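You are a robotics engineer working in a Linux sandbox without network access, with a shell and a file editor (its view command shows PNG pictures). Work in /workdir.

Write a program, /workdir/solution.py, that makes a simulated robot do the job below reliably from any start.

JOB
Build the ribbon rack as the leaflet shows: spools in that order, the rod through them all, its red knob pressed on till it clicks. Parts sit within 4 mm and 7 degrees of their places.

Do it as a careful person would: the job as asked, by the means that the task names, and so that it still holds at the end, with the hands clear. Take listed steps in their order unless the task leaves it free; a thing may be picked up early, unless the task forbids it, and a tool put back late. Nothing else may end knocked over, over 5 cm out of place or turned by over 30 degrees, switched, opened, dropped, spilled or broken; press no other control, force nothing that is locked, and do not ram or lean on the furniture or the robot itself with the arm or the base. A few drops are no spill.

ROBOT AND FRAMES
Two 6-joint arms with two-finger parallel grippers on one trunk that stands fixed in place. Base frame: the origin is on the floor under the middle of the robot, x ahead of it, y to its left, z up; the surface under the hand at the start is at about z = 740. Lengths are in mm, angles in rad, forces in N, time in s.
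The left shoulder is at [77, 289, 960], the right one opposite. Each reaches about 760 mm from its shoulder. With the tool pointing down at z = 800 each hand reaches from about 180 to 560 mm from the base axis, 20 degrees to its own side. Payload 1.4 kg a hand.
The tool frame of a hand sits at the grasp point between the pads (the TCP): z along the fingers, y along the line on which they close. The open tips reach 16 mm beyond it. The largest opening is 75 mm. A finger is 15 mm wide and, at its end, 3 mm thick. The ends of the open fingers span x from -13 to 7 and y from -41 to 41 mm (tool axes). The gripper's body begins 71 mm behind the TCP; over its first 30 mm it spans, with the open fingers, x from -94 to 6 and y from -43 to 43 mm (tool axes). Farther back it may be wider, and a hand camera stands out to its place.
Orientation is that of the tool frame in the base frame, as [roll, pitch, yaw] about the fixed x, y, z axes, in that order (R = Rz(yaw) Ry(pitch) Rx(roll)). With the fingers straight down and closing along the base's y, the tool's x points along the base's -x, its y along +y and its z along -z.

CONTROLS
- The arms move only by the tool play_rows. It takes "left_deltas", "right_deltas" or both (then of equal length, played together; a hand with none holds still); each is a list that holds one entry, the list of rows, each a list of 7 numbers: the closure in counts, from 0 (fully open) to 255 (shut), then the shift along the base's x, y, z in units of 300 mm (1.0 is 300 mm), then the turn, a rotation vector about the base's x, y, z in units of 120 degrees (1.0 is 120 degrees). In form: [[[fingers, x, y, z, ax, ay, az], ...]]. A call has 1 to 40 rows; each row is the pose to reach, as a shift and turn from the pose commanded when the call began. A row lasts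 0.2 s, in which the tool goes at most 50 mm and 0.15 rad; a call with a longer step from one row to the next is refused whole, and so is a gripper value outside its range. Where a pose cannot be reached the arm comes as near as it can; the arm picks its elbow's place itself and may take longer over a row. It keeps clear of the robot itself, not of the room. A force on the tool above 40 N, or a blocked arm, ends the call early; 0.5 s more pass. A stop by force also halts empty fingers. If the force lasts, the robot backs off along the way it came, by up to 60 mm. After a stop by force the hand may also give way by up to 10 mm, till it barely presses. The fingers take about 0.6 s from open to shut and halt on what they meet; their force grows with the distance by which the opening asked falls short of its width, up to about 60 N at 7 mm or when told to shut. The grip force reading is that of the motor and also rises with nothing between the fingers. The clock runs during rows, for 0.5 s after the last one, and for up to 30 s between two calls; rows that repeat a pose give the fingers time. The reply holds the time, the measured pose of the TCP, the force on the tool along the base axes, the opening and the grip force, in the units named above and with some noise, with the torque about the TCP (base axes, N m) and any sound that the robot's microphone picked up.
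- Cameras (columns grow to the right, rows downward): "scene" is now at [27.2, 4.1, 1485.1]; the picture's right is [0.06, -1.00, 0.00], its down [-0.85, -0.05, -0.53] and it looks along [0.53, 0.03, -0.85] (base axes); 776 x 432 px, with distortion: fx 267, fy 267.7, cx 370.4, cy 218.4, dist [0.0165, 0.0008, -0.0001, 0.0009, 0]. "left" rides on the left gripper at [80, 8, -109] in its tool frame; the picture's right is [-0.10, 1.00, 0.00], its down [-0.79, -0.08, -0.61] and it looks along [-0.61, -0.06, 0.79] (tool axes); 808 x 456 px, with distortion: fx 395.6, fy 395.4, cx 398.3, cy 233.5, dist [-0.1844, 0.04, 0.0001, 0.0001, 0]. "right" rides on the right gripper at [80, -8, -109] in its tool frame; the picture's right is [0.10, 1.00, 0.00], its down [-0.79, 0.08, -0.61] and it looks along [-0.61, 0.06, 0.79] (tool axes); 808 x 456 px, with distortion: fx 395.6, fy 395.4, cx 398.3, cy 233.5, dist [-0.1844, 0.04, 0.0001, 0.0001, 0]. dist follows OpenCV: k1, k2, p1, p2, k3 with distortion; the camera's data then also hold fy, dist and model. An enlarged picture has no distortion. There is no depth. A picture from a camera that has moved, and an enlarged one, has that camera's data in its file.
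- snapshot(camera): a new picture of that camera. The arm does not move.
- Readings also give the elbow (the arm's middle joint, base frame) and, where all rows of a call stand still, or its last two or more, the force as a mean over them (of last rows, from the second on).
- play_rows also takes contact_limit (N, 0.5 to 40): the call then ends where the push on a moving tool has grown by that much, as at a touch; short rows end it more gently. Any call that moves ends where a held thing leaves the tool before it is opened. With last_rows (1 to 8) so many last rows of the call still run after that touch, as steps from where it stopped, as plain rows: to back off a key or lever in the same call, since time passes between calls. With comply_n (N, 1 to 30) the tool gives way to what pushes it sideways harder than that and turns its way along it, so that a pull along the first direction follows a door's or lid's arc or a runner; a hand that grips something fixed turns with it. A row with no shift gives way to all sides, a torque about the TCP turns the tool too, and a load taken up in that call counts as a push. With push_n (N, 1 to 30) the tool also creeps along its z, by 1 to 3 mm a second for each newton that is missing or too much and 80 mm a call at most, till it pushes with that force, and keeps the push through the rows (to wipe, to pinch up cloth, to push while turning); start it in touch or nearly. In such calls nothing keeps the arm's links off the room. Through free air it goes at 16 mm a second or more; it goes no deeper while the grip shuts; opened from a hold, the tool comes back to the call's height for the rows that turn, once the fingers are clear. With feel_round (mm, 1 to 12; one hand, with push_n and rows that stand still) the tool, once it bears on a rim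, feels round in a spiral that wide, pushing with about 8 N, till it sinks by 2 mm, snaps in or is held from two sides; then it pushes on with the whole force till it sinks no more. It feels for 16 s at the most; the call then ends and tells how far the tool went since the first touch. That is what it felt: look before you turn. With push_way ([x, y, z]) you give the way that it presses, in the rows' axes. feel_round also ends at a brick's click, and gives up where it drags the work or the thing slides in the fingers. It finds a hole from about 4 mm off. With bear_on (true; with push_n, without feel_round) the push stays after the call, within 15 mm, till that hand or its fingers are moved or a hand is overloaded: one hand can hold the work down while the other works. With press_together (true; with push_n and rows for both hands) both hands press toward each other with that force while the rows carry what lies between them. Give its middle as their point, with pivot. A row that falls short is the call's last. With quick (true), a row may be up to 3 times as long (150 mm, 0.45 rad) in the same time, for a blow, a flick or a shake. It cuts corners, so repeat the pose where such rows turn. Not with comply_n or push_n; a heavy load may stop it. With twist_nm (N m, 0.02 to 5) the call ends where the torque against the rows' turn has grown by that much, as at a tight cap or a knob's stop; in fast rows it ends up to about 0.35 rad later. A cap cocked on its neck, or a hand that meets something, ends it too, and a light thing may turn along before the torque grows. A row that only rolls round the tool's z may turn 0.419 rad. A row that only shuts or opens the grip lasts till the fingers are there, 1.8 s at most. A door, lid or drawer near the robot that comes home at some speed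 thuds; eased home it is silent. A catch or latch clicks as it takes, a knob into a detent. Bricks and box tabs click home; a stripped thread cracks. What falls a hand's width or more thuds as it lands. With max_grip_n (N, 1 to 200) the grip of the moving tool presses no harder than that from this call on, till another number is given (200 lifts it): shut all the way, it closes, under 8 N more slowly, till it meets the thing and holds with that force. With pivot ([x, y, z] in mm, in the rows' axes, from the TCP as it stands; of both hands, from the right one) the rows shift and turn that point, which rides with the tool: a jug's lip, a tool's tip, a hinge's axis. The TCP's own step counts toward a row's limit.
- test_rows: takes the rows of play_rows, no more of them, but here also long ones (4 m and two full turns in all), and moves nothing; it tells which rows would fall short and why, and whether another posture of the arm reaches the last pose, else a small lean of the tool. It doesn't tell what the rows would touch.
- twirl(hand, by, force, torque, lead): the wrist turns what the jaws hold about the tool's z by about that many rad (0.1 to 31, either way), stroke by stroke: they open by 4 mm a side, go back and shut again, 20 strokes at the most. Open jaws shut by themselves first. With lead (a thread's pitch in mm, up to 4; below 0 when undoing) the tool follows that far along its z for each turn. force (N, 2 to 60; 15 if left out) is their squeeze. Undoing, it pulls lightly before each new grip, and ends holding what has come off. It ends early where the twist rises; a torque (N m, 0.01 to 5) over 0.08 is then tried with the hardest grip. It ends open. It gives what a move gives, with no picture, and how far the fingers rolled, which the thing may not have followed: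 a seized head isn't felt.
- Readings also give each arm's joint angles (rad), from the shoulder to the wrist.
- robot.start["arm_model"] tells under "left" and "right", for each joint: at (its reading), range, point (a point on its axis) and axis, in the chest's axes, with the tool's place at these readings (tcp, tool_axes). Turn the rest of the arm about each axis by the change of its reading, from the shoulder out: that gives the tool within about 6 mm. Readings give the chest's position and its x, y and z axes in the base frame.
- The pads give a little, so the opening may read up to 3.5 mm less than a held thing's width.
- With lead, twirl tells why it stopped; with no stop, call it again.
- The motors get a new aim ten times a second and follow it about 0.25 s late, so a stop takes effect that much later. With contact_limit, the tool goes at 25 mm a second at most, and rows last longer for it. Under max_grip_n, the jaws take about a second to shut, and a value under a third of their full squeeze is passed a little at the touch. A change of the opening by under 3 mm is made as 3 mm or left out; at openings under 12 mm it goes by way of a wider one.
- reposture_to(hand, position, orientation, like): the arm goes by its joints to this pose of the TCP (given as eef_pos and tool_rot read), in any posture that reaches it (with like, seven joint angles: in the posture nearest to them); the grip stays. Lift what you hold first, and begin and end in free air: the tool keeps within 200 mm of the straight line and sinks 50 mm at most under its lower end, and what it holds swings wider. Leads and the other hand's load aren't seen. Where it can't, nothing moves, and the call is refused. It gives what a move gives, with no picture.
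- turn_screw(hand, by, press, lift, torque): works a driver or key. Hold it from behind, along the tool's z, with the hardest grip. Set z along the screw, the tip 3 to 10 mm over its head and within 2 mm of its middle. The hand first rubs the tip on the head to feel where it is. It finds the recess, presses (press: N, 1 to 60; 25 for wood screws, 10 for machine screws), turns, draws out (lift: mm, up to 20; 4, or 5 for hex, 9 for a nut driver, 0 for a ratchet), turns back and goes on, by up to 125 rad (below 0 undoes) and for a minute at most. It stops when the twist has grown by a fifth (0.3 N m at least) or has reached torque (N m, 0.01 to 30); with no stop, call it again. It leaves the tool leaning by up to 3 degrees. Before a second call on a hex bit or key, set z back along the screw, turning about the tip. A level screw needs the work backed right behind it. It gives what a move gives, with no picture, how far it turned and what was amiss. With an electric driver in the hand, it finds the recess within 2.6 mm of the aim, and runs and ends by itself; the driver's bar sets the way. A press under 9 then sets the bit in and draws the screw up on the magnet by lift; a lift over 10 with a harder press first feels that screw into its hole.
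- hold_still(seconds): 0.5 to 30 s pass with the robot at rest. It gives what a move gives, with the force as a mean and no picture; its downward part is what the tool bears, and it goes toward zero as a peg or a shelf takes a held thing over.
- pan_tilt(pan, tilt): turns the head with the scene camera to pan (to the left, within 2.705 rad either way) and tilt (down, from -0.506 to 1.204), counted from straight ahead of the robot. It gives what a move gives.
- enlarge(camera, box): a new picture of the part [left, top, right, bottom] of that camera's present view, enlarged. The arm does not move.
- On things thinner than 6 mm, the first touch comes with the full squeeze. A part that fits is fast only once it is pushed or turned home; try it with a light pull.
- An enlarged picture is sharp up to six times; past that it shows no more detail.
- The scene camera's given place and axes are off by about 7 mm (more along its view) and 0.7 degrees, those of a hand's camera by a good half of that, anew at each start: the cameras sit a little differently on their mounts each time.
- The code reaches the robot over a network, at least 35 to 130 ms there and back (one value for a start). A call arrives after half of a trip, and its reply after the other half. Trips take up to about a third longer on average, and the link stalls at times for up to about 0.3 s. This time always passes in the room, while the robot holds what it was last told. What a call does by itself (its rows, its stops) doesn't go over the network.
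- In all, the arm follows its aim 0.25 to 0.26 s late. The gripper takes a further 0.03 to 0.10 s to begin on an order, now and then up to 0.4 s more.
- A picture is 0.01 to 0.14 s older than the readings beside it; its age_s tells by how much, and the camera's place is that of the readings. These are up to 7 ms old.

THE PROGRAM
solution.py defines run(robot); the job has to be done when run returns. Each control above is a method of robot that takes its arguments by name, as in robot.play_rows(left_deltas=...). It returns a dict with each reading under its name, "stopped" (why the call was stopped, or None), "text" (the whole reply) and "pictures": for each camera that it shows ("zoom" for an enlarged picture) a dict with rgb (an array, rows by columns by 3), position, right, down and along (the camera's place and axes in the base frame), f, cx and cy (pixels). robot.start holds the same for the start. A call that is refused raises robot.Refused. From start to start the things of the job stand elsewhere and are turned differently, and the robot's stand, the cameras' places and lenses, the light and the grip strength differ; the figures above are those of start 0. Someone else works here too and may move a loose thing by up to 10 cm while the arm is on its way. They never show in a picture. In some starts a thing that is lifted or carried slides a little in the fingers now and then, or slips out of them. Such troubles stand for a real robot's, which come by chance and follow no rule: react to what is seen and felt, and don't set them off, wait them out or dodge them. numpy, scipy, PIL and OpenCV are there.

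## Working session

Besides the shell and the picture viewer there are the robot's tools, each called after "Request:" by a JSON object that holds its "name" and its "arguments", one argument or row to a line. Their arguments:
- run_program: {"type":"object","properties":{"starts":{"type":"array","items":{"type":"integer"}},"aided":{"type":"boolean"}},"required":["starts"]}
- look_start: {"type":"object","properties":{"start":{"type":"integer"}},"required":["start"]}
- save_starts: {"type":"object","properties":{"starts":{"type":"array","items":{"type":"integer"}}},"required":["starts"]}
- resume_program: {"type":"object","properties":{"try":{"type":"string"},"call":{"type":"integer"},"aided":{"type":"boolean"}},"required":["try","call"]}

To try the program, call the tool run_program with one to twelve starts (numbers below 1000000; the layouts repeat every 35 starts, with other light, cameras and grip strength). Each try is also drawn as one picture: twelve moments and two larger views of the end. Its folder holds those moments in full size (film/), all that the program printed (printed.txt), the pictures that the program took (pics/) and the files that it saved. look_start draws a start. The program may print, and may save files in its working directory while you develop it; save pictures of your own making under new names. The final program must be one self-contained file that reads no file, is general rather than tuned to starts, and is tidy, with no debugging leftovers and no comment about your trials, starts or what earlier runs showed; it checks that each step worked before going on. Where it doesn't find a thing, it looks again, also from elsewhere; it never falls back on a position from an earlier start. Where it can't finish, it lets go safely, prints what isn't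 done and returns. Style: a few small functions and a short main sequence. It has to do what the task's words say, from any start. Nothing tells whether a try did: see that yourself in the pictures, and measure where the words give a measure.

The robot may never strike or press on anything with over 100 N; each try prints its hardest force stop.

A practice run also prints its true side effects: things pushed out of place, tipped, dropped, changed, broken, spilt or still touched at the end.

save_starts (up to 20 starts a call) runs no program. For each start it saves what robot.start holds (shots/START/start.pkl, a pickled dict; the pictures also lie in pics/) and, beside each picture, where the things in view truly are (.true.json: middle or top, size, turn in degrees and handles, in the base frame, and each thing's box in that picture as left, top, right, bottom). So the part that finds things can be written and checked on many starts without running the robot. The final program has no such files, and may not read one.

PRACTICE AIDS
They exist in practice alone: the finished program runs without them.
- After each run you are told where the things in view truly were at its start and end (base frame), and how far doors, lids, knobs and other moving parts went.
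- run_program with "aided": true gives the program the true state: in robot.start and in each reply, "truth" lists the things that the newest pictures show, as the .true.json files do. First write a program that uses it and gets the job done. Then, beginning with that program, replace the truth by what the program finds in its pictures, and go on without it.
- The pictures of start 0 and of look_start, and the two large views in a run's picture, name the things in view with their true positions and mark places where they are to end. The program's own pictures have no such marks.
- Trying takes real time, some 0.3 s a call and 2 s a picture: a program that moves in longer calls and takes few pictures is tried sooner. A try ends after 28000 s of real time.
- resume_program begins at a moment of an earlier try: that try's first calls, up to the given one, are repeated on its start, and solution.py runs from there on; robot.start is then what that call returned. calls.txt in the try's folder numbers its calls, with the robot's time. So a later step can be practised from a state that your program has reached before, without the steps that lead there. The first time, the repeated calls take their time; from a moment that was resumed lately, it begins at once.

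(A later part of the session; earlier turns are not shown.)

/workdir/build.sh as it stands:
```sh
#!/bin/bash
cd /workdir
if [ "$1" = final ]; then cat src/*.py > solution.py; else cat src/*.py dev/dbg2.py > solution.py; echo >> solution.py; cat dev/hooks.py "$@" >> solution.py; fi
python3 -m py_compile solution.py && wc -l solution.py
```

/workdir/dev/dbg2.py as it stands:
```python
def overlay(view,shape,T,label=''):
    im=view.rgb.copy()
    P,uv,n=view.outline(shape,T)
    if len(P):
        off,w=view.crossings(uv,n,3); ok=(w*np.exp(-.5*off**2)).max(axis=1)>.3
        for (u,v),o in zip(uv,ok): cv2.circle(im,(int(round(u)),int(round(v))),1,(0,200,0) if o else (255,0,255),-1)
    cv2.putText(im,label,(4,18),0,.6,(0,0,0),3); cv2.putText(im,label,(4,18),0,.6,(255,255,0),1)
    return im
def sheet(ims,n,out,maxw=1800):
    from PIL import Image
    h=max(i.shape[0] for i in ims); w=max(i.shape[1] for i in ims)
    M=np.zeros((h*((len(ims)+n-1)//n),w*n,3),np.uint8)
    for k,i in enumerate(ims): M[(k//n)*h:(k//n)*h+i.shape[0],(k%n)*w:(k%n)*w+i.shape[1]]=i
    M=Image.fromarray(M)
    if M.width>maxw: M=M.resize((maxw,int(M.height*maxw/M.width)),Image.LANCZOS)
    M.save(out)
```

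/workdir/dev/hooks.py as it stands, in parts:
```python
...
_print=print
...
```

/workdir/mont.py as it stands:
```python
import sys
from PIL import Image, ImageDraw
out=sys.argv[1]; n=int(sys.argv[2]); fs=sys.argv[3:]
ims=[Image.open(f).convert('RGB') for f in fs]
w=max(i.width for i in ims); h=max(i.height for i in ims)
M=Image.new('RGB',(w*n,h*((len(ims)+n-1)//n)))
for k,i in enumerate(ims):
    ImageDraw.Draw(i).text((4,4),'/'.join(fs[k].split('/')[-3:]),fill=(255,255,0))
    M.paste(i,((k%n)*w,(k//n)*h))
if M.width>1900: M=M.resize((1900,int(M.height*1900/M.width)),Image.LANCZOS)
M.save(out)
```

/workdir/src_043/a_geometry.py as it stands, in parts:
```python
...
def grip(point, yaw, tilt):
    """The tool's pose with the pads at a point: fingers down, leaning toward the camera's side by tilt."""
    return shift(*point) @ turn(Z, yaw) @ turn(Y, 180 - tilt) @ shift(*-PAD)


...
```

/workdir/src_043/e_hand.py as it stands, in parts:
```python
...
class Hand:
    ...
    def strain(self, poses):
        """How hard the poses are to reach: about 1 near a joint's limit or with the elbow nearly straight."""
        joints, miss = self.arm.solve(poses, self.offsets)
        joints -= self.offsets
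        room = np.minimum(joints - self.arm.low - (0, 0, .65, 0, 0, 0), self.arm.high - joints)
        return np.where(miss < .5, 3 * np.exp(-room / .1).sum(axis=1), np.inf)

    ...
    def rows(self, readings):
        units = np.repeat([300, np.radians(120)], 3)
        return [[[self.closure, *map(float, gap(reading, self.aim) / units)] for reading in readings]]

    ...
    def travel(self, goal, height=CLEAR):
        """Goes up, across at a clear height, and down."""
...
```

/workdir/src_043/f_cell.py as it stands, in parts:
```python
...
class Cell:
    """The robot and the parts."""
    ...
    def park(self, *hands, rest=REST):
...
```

View /workdir/runs/043_start43/film.png

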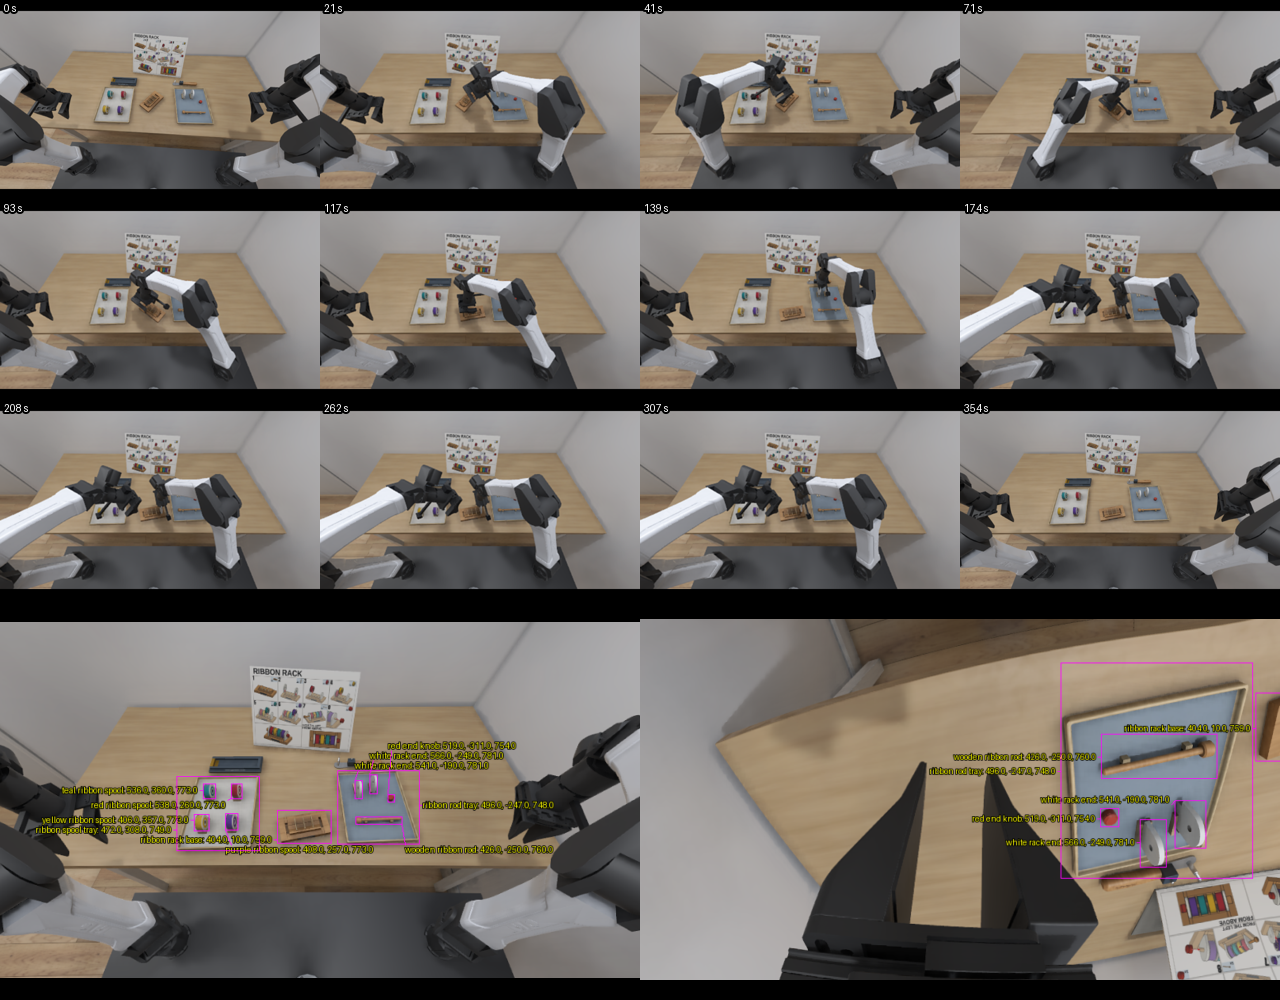

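```bash
cd /workdir/runs/043_start43/looks && python3 /workdir/mont.py /tmp/m.png 2 040.jpg 042.jpg 043.jpg 046.jpg 047.jpg 050.jpg && awk '/>> fit_end/{exit} 1' ../log.txt | grep -v tint | tail -42 | cut -c1-180
```

```text
[25 21s]  look 16 right base ok 0.73 0.41 [ 0.9  9.7  5.9  0.9 -1.   2.7] chi 1
[26 21s]   = label_votes -0.069
[28 24s]  look 17 right base ok 0.70 0.22 [-0.6  1.9  0.3  0.1 -0.   0.1] chi 2
[29 24s]   = label_votes -0.068
[31 28s]  look 18 right base ok 0.71 0.34 [ 0.4 -2.3  0.2 -0.1  0.1 -0.2] chi 1
[32 28s]   = label_votes -0.062
[35 38s]  look 19 left base ok 0.79 0.47 [-1.3 12.2 -7.7  2.5  2.1  0.1] chi 8
[35 38s]   = label_votes 0.0
[37 41s]  look 20 left base ok 0.80 0.47 [-1.  -2.7  0.7 -0.2  0.1 -0.4] chi 3
[37 41s]   = label_votes 0.0
[39 45s]  look 21 left base ok 0.78 0.31 [ 1.5  3.1 -1.5  0.3 -0.   0.4] chi 3
[39 45s]   = label_votes 0.0
[40 50s] >> set_base
[41 50s]   = work_place (array([406.7,   4. , 742. ]), -80)
[41 50s] >> relay base   
[41 50s]   = choose ('left', 'base', 6.2, 'z', array([ 3., -2., -9.]), 'yaw', -38, 'to', array([426.7,   4. , 742. ]), array([-6., -8.,  0.]))
[41 50s]   = choose ('right', 'base', inf, 'z', array([ -0.,   0., -10.]), 'yaw', 142, 'to', array([406.7,   4. , 742. ]), array([  2., -10.,   0.]))
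[41 50s] >> fetch left base  75
[45 57s]  look 22 left base ok 0.79 0.42 [ 1.6 -2.6  4.4 -0.3 -0.1 -0.2] chi 3
[47 59s]  look 23 left base ok 0.80 0.15 [-0.5 -1.6 -0.  -0.   0.2 -0.2] chi 3
[49 62s]  look 24 left base ok 0.76 0.35 [ 0.1 -0.1  0.4  0.  -0.1  0.1] chi 1
[51 65s]    grip left 57.0
[54 71s]  look 25 left base ok 0.74 0.13 [-0.1  0.4  0.1  0.1  0.   0.1] chi 0
[56 75s]    call {'contact_limit': 8} F [[-0.9, 0.0, 4.0]]
[60 79s]  look 26 left base ok 0.83 0.48 [-0.1  0.6  1.8  0.1  0.3 -0. ] chi 2
[62 85s]  look 27 head base ok 0.79 [-1.9 -0.3  0.5  0.  -0.   0.3] chi 2
[62 85s] >> relay base   
[62 85s]   = choose ('left', 'base', 0.77, 'z', array([ -1.,  -1., -10.]), 'yaw', -130, 'to', array([406.7,   4. , 742. ]), array([  2., -10.,   0.]))
[62 85s]   = choose ('right', 'base', 0.67, 'z', array([  1.,   1., -10.]), 'yaw', 50, 'to', array([406.7,   4. , 742. ]), array([  2., -10.,   0.]))
[62 85s] >> fetch right base  75
[66 93s]  look 28 right base ok 0.80 0.32 [-0.6  1.  -2.4  0.2  0.   0.1] chi 2
[68 95s]  look 29 right base ok 0.80 0.12 [ 0.6 -1.2  0.1  0.1  0.  -0.1] chi 2
[70 97s]  look 30 right base ok 0.77 0.17 [ 0.3 -0.2 -0.4 -0.   0.1 -0. ] chi 1
[72 98s]  look 31 right base ok 0.77 0.43 [-0.5  1.7  0.8  0.1 -0.1  0.1] chi 9
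[74 100s]  look 32 right base ok 0.78 0.34 [-1.   0.2 -0.5 -0.1  0.1  0.1] chi 3
[76 101s]  look 33 right base ok 0.78 0.39 [ 0.   0.1  0.1 -0.  -0.  -0. ] chi 0
[78 105s]    grip right 57.0
[81 109s]  look 34 right base ok 0.75 0.19 [ 0.3  0.1 -0.   0.  -0.   0. ] chi 0
[83 113s]    call {'contact_limit': 8} F [[-2.2, -2.2, 1.3]]
[87 118s]  look 35 right base ok 0.79 0.41 [ 0.6 -0.2  0.8 -0.  -0.1 -0.1] chi 0
[89 124s]  look 36 head base ok 0.76 0.44 [ 0.7  0.3 -0.2 -0.1 -0.1 -0. ] chi 1
[90 124s]   = label_votes 0.047
```

View /tmp/m.png

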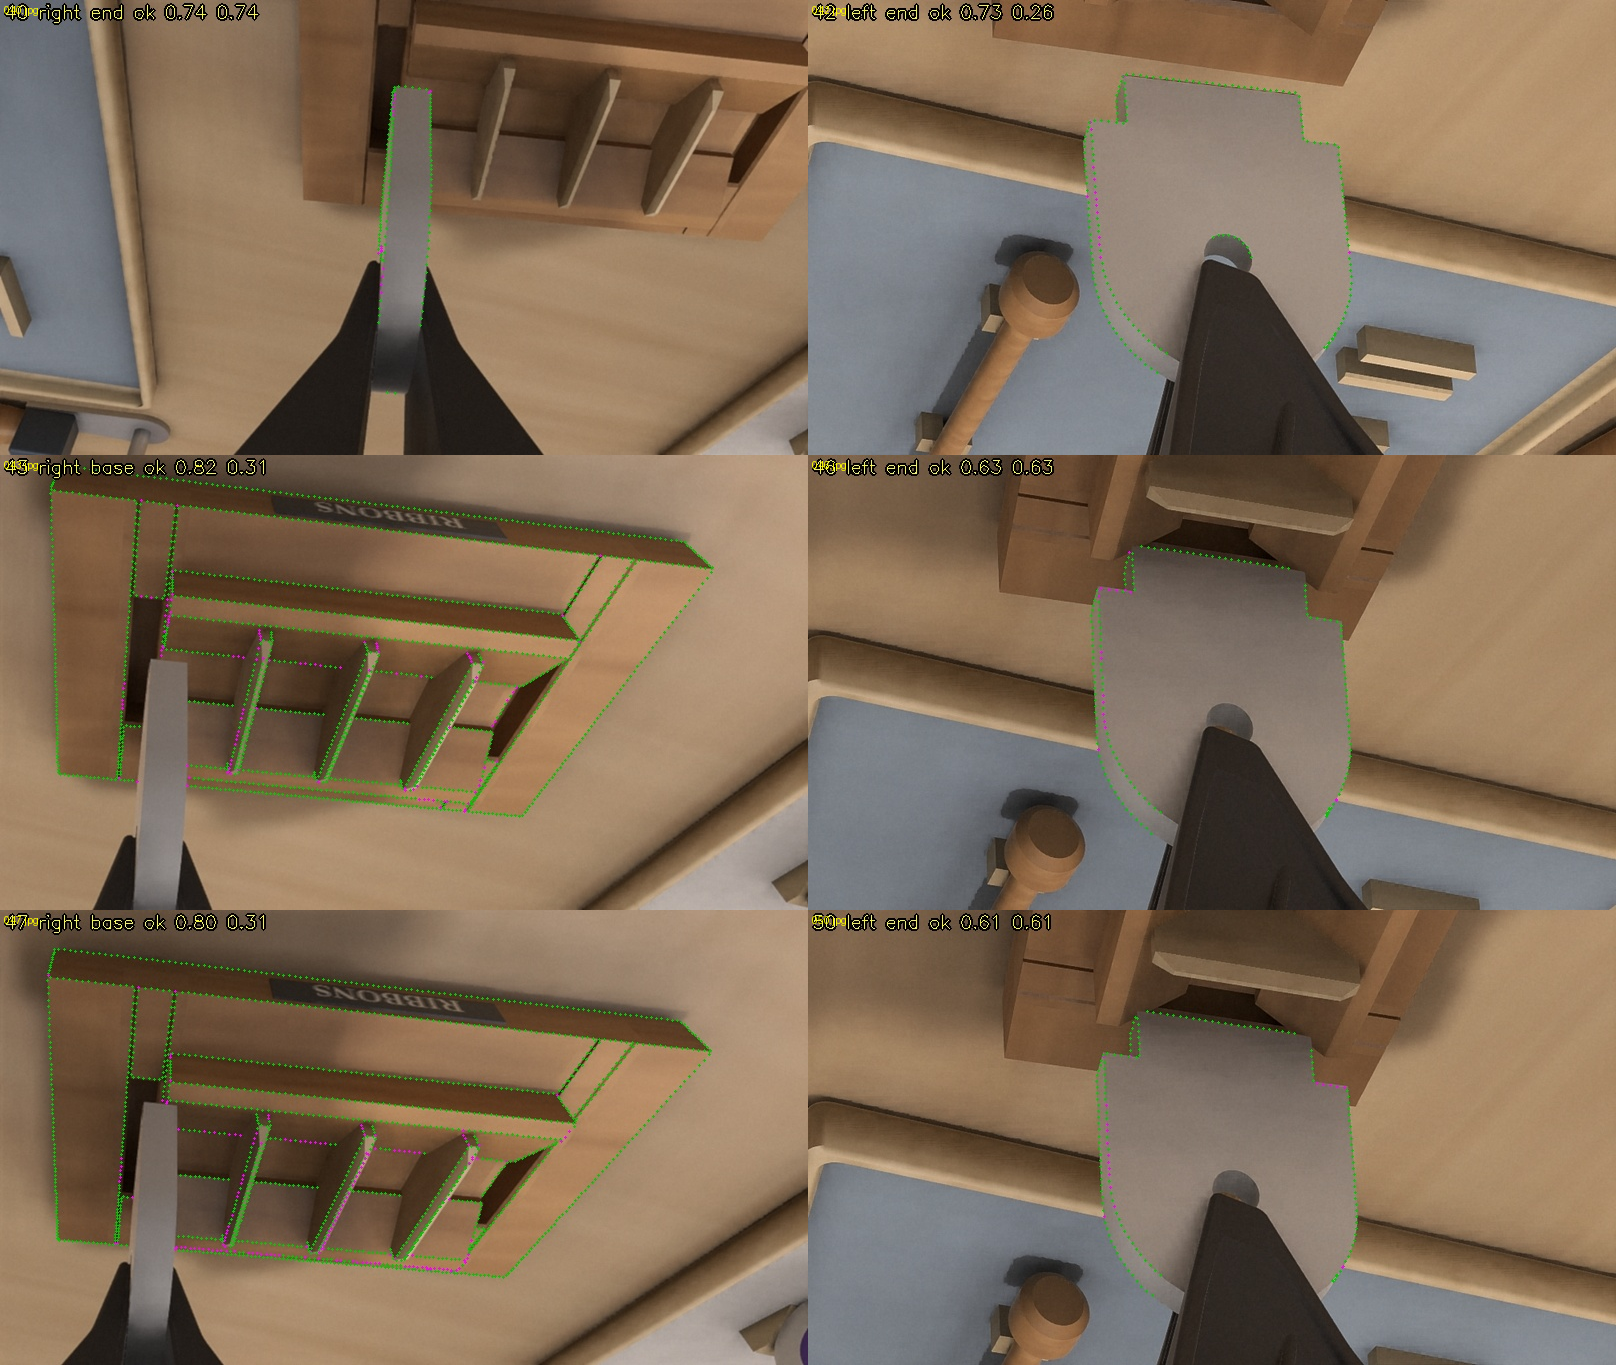

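```bash
cd /workdir/runs/043_start43/looks && python3 /workdir/mont.py /tmp/m.png 2 065.jpg 067.jpg 093.jpg 095.jpg && awk '/look 100 /{f=1} f' ../log.txt | grep -v -E "tint|head" | head -60 | cut -c1-150
```

```text
[209 262s]  look 100 right base ok 0.83 0.38 [-0.1 -0.5 -0.2  0.   0.1 -0.1] chi 0
[210 262s]  look 101 right end ok 0.66 0.66 [-0.1 -0.   0.   0.  -0.1 -0.1] chi 0
[210 262s]   = offset ('end', array([0.1, 0.2, 0. , 0.1, 0.1, 0.1]))
[211 267s]    call {'contact_limit': 32} F [[-4.0, -1.9, 21.2]]
[211 267s]   = offset ('end', array([ 0. ,  1.2,  1.3,  0.4, -0.2, -0.1]))
[212 270s]    call {'contact_limit': 40} F [[-6.4, -2.8, 21.3]]
[212 270s]   = offset ('end', array([ 0.2,  3.2,  0.8,  1. , -0.3,  0.1]))
[213 273s]    call {'contact_limit': 40} F [[-4.9, -3.8, 22.8]]
[213 273s]   = offset ('end', array([-0. ,  4.6,  0.3,  1.3, -0.3,  0.2]))
[214 274s]    call {'contact_limit': 40} F [[-2.0, -0.1, 8.2]]
[215 274s]  look 102 left base ok 0.74 0.74 [ 0.1  0.3 -0.4  0.   0.   0.1] chi 14
[216 274s]  look 103 left end FAIL 0.39 0.39 [ 4.   1.3  2.5 -0.5 -0.6 -0.5] chi 5
[217 274s]  look 104 right base ok 0.83 0.38 [ 0.  -0.5 -1.1 -0.1  0.1  0.1] chi 1
[218 274s]  look 105 right end ok 0.65 0.62 [-0.7 -0.2  1.4 -0.4  2.  -0. ] chi 1
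[218 274s]   = offset ('end', array([-0.3,  4.6,  5.2, -0.4, -0.4,  0.1]))
[218 274s] PRINT Trouble: the end did not go into its slot.
[218 274s] >> recover
[219 278s]    call {'contact_limit': 40} F [[0.6, -0.1, 0.7]]
[220 279s]    call {'contact_limit': 40} F [[-2.7, -1.6, 2.0]]
[234 289s] >> fit_end 1
[237 307s]  look 117 right end ok 0.65 0.65 [ 0.3  0.1 -1.   0.4 -2.  -0. ] chi 1
[238 307s]  look 118 left base ok 0.79 0.40 [0.1 0.  0.4 0.  0.  0. ] chi 0
[239 307s]  look 119 left end FAIL 0.32 0.32 [ 2.1  4.3  1.6  0.9  1.5 -0.1] chi 4
[240 307s]  look 120 right base ok 0.80 0.37 [-0.3  1.3  1.3  0.1 -0.1  0.2] chi 0
[241 307s]  look 121 right end ok 0.65 0.65 [ 0.1  0.  -0.1  0.  -0.1  0. ] chi 0
[242 311s]   = offset ('end', array([ 0.3,  0. , -0.7,  0.4, -0.2, -0.1]))
[243 311s]  look 122 left base ok 0.75 0.75 [-0.2  0.1 -0.2  0.   0.  -0. ] chi 4
[244 311s]  look 123 left end FAIL 0.22 0.22 [ 4.2  1.9  1.5  0.   0.4 -0.1] chi 16
[245 311s]  look 124 right base ok 0.83 0.30 [ 0.  -0.5 -0.2  0.  -0.  -0.1] chi 1
[246 311s]  look 125 right end ok 0.66 0.66 [-0.1 -0.   0.1  0.  -0.  -0. ] chi 0
[246 311s]   = offset ('end', array([-0.2,  0.1, -0.4,  0.4, -0.2, -0. ]))
[247 316s]    call {'contact_limit': 32} F [[-5.0, -1.6, 19.2]]
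[247 316s]   = offset ('end', array([ 0.3,  0.9,  2.2,  0. , -0.4, -0.1]))
[248 319s]    call {'contact_limit': 40} F [[-5.6, -2.7, 21.8]]
[248 319s]   = offset ('end', array([ 0.4,  3. ,  1.3,  0.4, -0.4,  0.3]))
[249 322s]    call {'contact_limit': 40} F [[-5.0, -3.1, 22.9]]
[249 322s]   = offset ('end', array([ 0.1,  4.7,  0.8,  0.8, -0.6,  0.1]))
[250 324s]    call {'contact_limit': 40} F [[-7.2, -3.1, 25.8]]
[250 324s]   = offset ('end', array([ 0.4,  4.6,  0.3,  1.1, -0.4,  0.2]))
[251 326s]    call {'contact_limit': 40} F [[-0.4, 0.1, 7.4]]
[252 326s]  look 126 left base ok 0.73 0.73 [ 0.1  0.3 -0.5  0.   0.   0.1] chi 20
[253 326s]  look 127 left end FAIL 0.39 0.39 [ 4.1  1.5  1.7 -0.1 -1.2 -0.3] chi 3
[254 326s]  look 128 right base ok 0.84 0.38 [ 0.3 -0.5 -0.9 -0.1  0.1  0.1] chi 1
[255 326s]  look 129 right end ok 0.62 0.62 [-0.6 -0.2  1.4 -0.4  2.4 -0. ] chi 1
[255 326s]   = offset ('end', array([-0.3,  4.7,  5.9, -1.2, -0.5,  0.1]))
[255 326s] PRINT Trouble: the end did not go into its slot.
[255 326s] PRINT Not done: first end, second end, spool 1, spool 2, spool 3, spool 4, rod, knob, last look.
[255 326s] >> give_up
[256 329s]    call {'contact_limit': 40} F [[1.4, 0.0, 0.3]]
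[257 330s]    call {'contact_limit': 40} F [[-2.1, -1.2, 0.3]]
[259 340s] >> put_back right
[261 347s]    call {'contact_limit': 8} F [[-0.7, -0.4, 4.3]]
[264 354s] PRINT VERDICT BAD [252.6 333.5 386.4 289.  263.4 269.7 189.7 251.3]
[264 354s] offsets left [ 0.7 -1.   1.3 -3.4 -1.3  0.2]
[264 354s] offsets right [-1.   0.2 -0.2  1.2  1.6  2.4]
```

View /tmp/m.png

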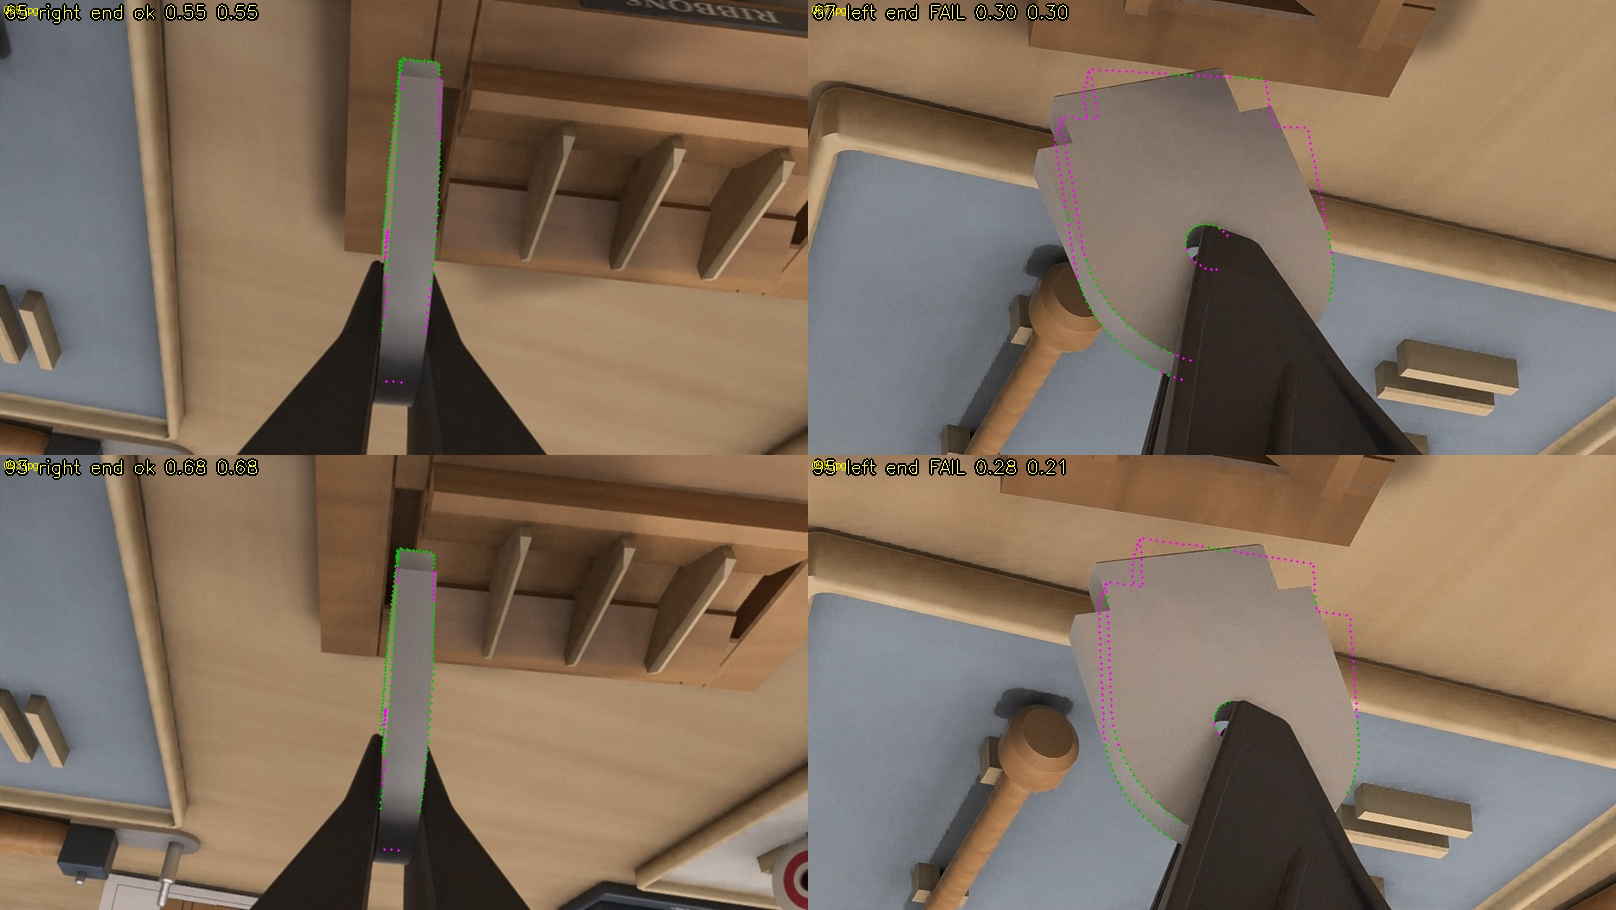

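```bash
cd /workdir && for s in 44 42; do echo == $s; awk '/lie well|did not get through/{f=1} f' runs/043_start$s/log.txt | grep -v -E "tint|call" | head -14 | cut -c1-200; done; grep -B12 "left arm did not" runs/043_start42/log.txt | cut -c1-330; grep -E "look.*knob" runs/043_start48/log.txt | head -12 | cut -c1-150
```

```text
== 44
[493 581s] PRINT Trouble: the knob does not come to lie well.
[493 581s] >> recover
[497 583s]  look 234 head base ok 0.79 0.79 [25.4 -0.2  0.6 -0.   0.1  6.6] chi 2
[498 583s]  look 235 head knob ok 0.79 0.61 [ 6.   1.7 -3.2  0.   0.2 -0. ] chi 0
[498 583s] >> fit_knob
[498 583s] >> bring_knob
[498 583s]   = choose ('right', 'knob', 2.01, 'z', array([ 6.,  4., -7.]), 'yaw', 30, 'to', array([450.7, -22.6, 788.1]), array([ 3., -9.,  0.]))
[498 583s] >> fetch right knob  45
[502 593s]  look 236 right knob ok 0.59 0.59 [ 1.3 -1.6 -0.3  0.4 -0.4 -0.1] chi 0
[504 595s]  look 237 right knob FAIL   chi 0
[504 595s] PRINT Trouble: the knob is not where it was expected.
[504 595s] >> recover
[510 604s]  look 238 head base ok 0.79 0.79 [25.4 -0.2  0.5 -0.   0.  -1.6] chi 1
[511 604s]  look 239 head knob ok 0.80 0.61 [ 6.   1.7 -3.3  0.1  0.1 -0. ] chi 0
== 42
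[478 610s] PRINT Trouble: the left arm did not get through.
[478 610s] >> recover
[483 617s]  look 232 head base ok 0.79 0.79 [24.5 -4.2  0.   0.  -0.   1.2] chi 1
[483 617s] >> fit_knob
[483 617s] >> bring_knob
[483 617s]   = choose ('right', 'knob', inf, 'z', array([ 4.,  2., -9.]), 'yaw', 20, 'to', array([ 418. , -102.2,  788. ]), array([  2., -10.,  -0.]))
[483 617s] >> tidy knob
[483 617s] >> relay knob   
[483 617s]   = choose ('left', 'knob', 1.8, 'z', array([ 7.,  3., -6.]), 'yaw', 20, 'to', array([292. ,  46.5, 751. ]), array([ -0., -10.,   0.]))
[483 617s]   = choose ('right', 'knob', inf, 'z', array([ 9.,  3., -3.]), 'yaw', 20, 'to', array([291.9,  38. , 740. ]), array([ 0.,  0., 10.]))
[483 617s] >> fetch left knob  45.5
[484 625s]    SOUND heard thud
[485 626s]    SOUND heard thud, thud
[487 629s]  look 233 left knob FAIL 0.00 0.00 [ 7.2 41.4 26.  -2.9  0.3  2. ] chi 72
[462 581s] >> relay knob   
[462 581s]   = choose ('left', 'knob', 10.37, 'z', array([ 3., -2., -9.]), 'yaw', -30, 'to', array([302. , -21.2, 740. ]), array([ 0.,  0., 10.]))
[462 581s]   = choose ('right', 'knob', 10.38, 'z', array([ 3., -1., -9.]), 'yaw', -15, 'to', array([302. , -21.2, 740. ]), array([ 0.,  0., 10.]))
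[462 581s] >> fetch left knob  45.5
[466 595s]      tint red 0.88
[466 595s]  look 227 left knob ok 0.81 0.25 [ 1.4  0.6  1.3 -0.  -0.2  0. ] chi 0
[468 597s]  look 228 left knob ok 0.77 0.13 [ 0.  -1.   2.  -0.3 -0.2  0. ] chi 2
[470 599s]  look 229 left knob ok 0.70 -0.03 [-2.3 -0.7 -0.8 -0.   0.  -0.2] chi 9
[472 600s]  look 230 left knob ok 0.75 -0.22 [ 0.1 -0.1  0.3 -0.  -0.1  0. ] chi 0
[474 603s]    grip left 20.9
[477 608s]  look 231 left knob ok 0.79 -0.14 [-0.5  0.1  0.4 -0.1 -0.1  0. ] chi 0
[478 610s]    SHORT left [  0.6   0.5 -15.4   0.1  -0.    0. ] left hand out of reach, approached as far as the arm can: row 2 (row 2: the arm would meet the robot's body; short by 5.0 mm and 0.0 rad) | left joints allow a turn about the tool's z of: [3.142, -1.047]
[478 610s] PRINT Trouble: the left arm did not get through.
[22 9s]  look 14 head knob ok 0.80 0.64 [ 3.7 12.3 -1.6  0.   0.5  0. ] chi 0
[449 515s]  look 224 right knob ok 0.81 0.21 [-7.8  0.3 -0.4 -0.9 -0.1  0.4] chi 2
[451 517s]  look 225 right knob FAIL -0.02 -0.03 [ 4.4 -0.1  2.7  0.1 -0.6  0.1] chi 5
[457 523s]  look 227 head knob ok 0.81 0.66 [ 3.7 -2.8 -1.4  0.2  0.3  0. ] chi 0
[461 531s]  look 228 right knob ok 0.84 0.31 [-4.8  1.3  2.  -0.7  0.2  0.3] chi 1
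[463 532s]  look 229 right knob ok 0.77 0.18 [-1.  -0.7 -0.6 -0.2 -0.1 -0.1] chi 0
[465 534s]  look 230 right knob ok 0.69 0.31 [-0.1  0.8  0.4 -0.2 -0.3 -0.4] chi 1
[467 536s]  look 231 right knob ok 0.66 0.66 [ 0.2  1.1  0.3  0.  -0.1 -0.1] chi 2
[469 537s]  look 232 right knob ok 0.71 0.16 [-0.5  0.1 -0.  -0.1  0.  -0. ] chi 0
[471 538s]  look 233 right knob ok 0.72 0.04 [-0.1  0.1  0.1 -0.1 -0.1 -0.1] chi 0
[477 552s]  look 234 right knob ok 0.80 0.34 [-0.1 -0.2  0.1 -0.2 -0.1 -0.3] chi 0
[479 552s]  look 236 left knob ok 0.86 0.18 [ 1.5 -0.7 -1.2 -0.3 -0.2  0.2] chi 0
```

```bash
cd /workdir && cat > /tmp/probe.py <<'E'
def run(robot):
    import re
    c=Cell(robot); c.park(*c.hands); h=c.right
    h.travel(grip((330,-60,950),0,0))
    first=True
    for y in (0,-120,-250,-400):
      for yaw,tilt in ((0,0),(0,20),(0,40),(0,-30),(-75,20),(90,0)):
        out=[]
        for x in (220,250,280,310,340):
            zs=np.arange(960,735,-6)
            goals=[grip((x,y,z),yaw,tilt) for z in zs]
            if h.strain(np.array([goals[0],goals[-1]])).max()==np.inf: out.append('ik'); continue
            r=robot.test_rows(right_deltas=h.rows(goals))
            if first: _print({k:v for k,v in r.items() if k!='truth'}); first=False
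            m=re.search(r"row (\d+): the arm would meet the robot's body",r['text'])
            out.append(int(zs[int(m.group(1))-1]) if m else ('?' if 'short' in r['text'] else '-'))
        _print(y,yaw,tilt,out)
E
./build.sh /tmp/probe.py
```

```text
1580 solution.py
```

Request:
{"name": "run_program", "arguments": {
  "starts": [0],
  "aided": true
}}

```text
start 0: the program ran to its end; ended at 22 s after 91 calls; force stops 0; side effects: none; picture: runs/044_start0/film.png
truly, at the start (base frame, mm): ribbon rack base middle [451.0, -31.0, 759.0], turned -150.0 degrees; red ribbon spool middle [429.0, 216.0, 773.0], turned -6.0 degrees; yellow ribbon spool middle [310.0, 329.0, 773.0], turned -6.0 degrees; teal ribbon spool middle [439.0, 315.0, 773.0], turned -6.0 degrees; purple ribbon spool middle [300.0, 230.0, 773.0], turned -6.0 degrees; white rack end middle [464.0, -261.0, 781.0], turned -104.0 degrees; white rack end middle [450.0, -319.0, 781.0], turned -104.0 degrees; wooden ribbon rod middle [315.0, -281.0, 760.0], turned -100.0 degrees; red end knob middle [388.0, -366.0, 754.0], turned -104.0 degrees; ribbon rod tray middle [384.0, -298.0, 748.0], turned -104.0 degrees; ribbon spool tray middle [369.0, 273.0, 749.0], turned -96.0 degrees; roller handle middle [590.0, -261.0, 765.0], turned -90.0 degrees; iron type holder middle [590.0, 240.0, 750.0], turned -90.0 degrees
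truly, at the end (base frame, mm): ribbon rack base middle [451.0, -31.0, 759.0], turned -150.0 degrees; red ribbon spool middle [429.0, 216.0, 773.0], turned -6.0 degrees; yellow ribbon spool middle [310.0, 329.0, 773.0], turned -6.0 degrees; teal ribbon spool middle [439.0, 315.0, 773.0], turned -6.0 degrees; purple ribbon spool middle [300.0, 230.0, 773.0], turned -6.0 degrees; white rack end middle [464.0, -261.0, 781.0], turned -104.0 degrees; white rack end middle [450.0, -319.0, 781.0], turned -104.0 degrees; wooden ribbon rod middle [315.0, -281.0, 760.0], turned -100.0 degrees; red end knob middle [388.0, -366.0, 754.0], turned -104.0 degrees; ribbon rod tray middle [384.0, -298.0, 748.0], turned -104.0 degrees; ribbon spool tray middle [369.0, 273.0, 749.0], turned -96.0 degrees; roller handle middle [590.0, -261.0, 765.0], turned -90.0 degrees
{'stopped': None, 'text': "right hand would fall short: row 38 (row 38: the arm would meet the robot's body; short by 7.0 mm and 0.0 rad; no clear posture reaches the last pose from here; it does with the tool turned by [-0.192, 0.192, 0.0] rad about the base axes)", 'right hand would fall short': "row 38 (row 38: the arm would meet the robot's body; short by 7.0 mm and 0.0 rad; no clear posture reaches the last pose from here; it does with the tool turned by [-0.192, 0.192, 0.0] rad about the base axes)", 'pictures': {}}
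0 0 0 [738, 738, '-', '-', '-']
0 0 20 [780, 780, 780, '-', '-']
0 0 40 [822, 822, 822, 822, '-']
0 0 -30 ['ik', 'ik', 'ik', 'ik', 'ik']
0 -75 20 ['ik', 'ik', 'ik', 'ik', 'ik']
0 90 0 [804, '-', '-', '-', '-']
-120 0 0 [738, 738, '-', '-', '-']
-120 0 20 [780, 780, 780, '-', '-']
-120 0 40 [822, 822, 822, 822, '-']
-120 0 -30 ['ik', 'ik', 'ik', 'ik', 'ik']
-120 -75 20 ['ik', 'ik', 'ik', '-', '-']
-120 90 0 [804, '-', '-', '-', '-']
-250 0 0 [738, 738, '-', '-', '-']
-250 0 20 [918, 888, 780, '-', '-']
-250 0 40 ['ik', 'ik', 'ik', 822, '-']
-250 0 -30 ['ik', 'ik', 'ik', 'ik', 'ik']
-250 -75 20 [816, '-', '-', '-', '-']
-250 90 0 [804, '-', '-', '-', '-']
-400 0 0 [738, 738, '-', '-', '-']
-400 0 20 [780, 780, 780, '-', '-']
-400 0 40 ['ik', 822, 822, 822, '-']
-400 0 -30 ['ik', 'ik', 'ik', 'ik', 'ik']
-400 -75 20 [816, '-', '-', '-', '-']
-400 90 0 [804, '-', '-', '-', '-']
```

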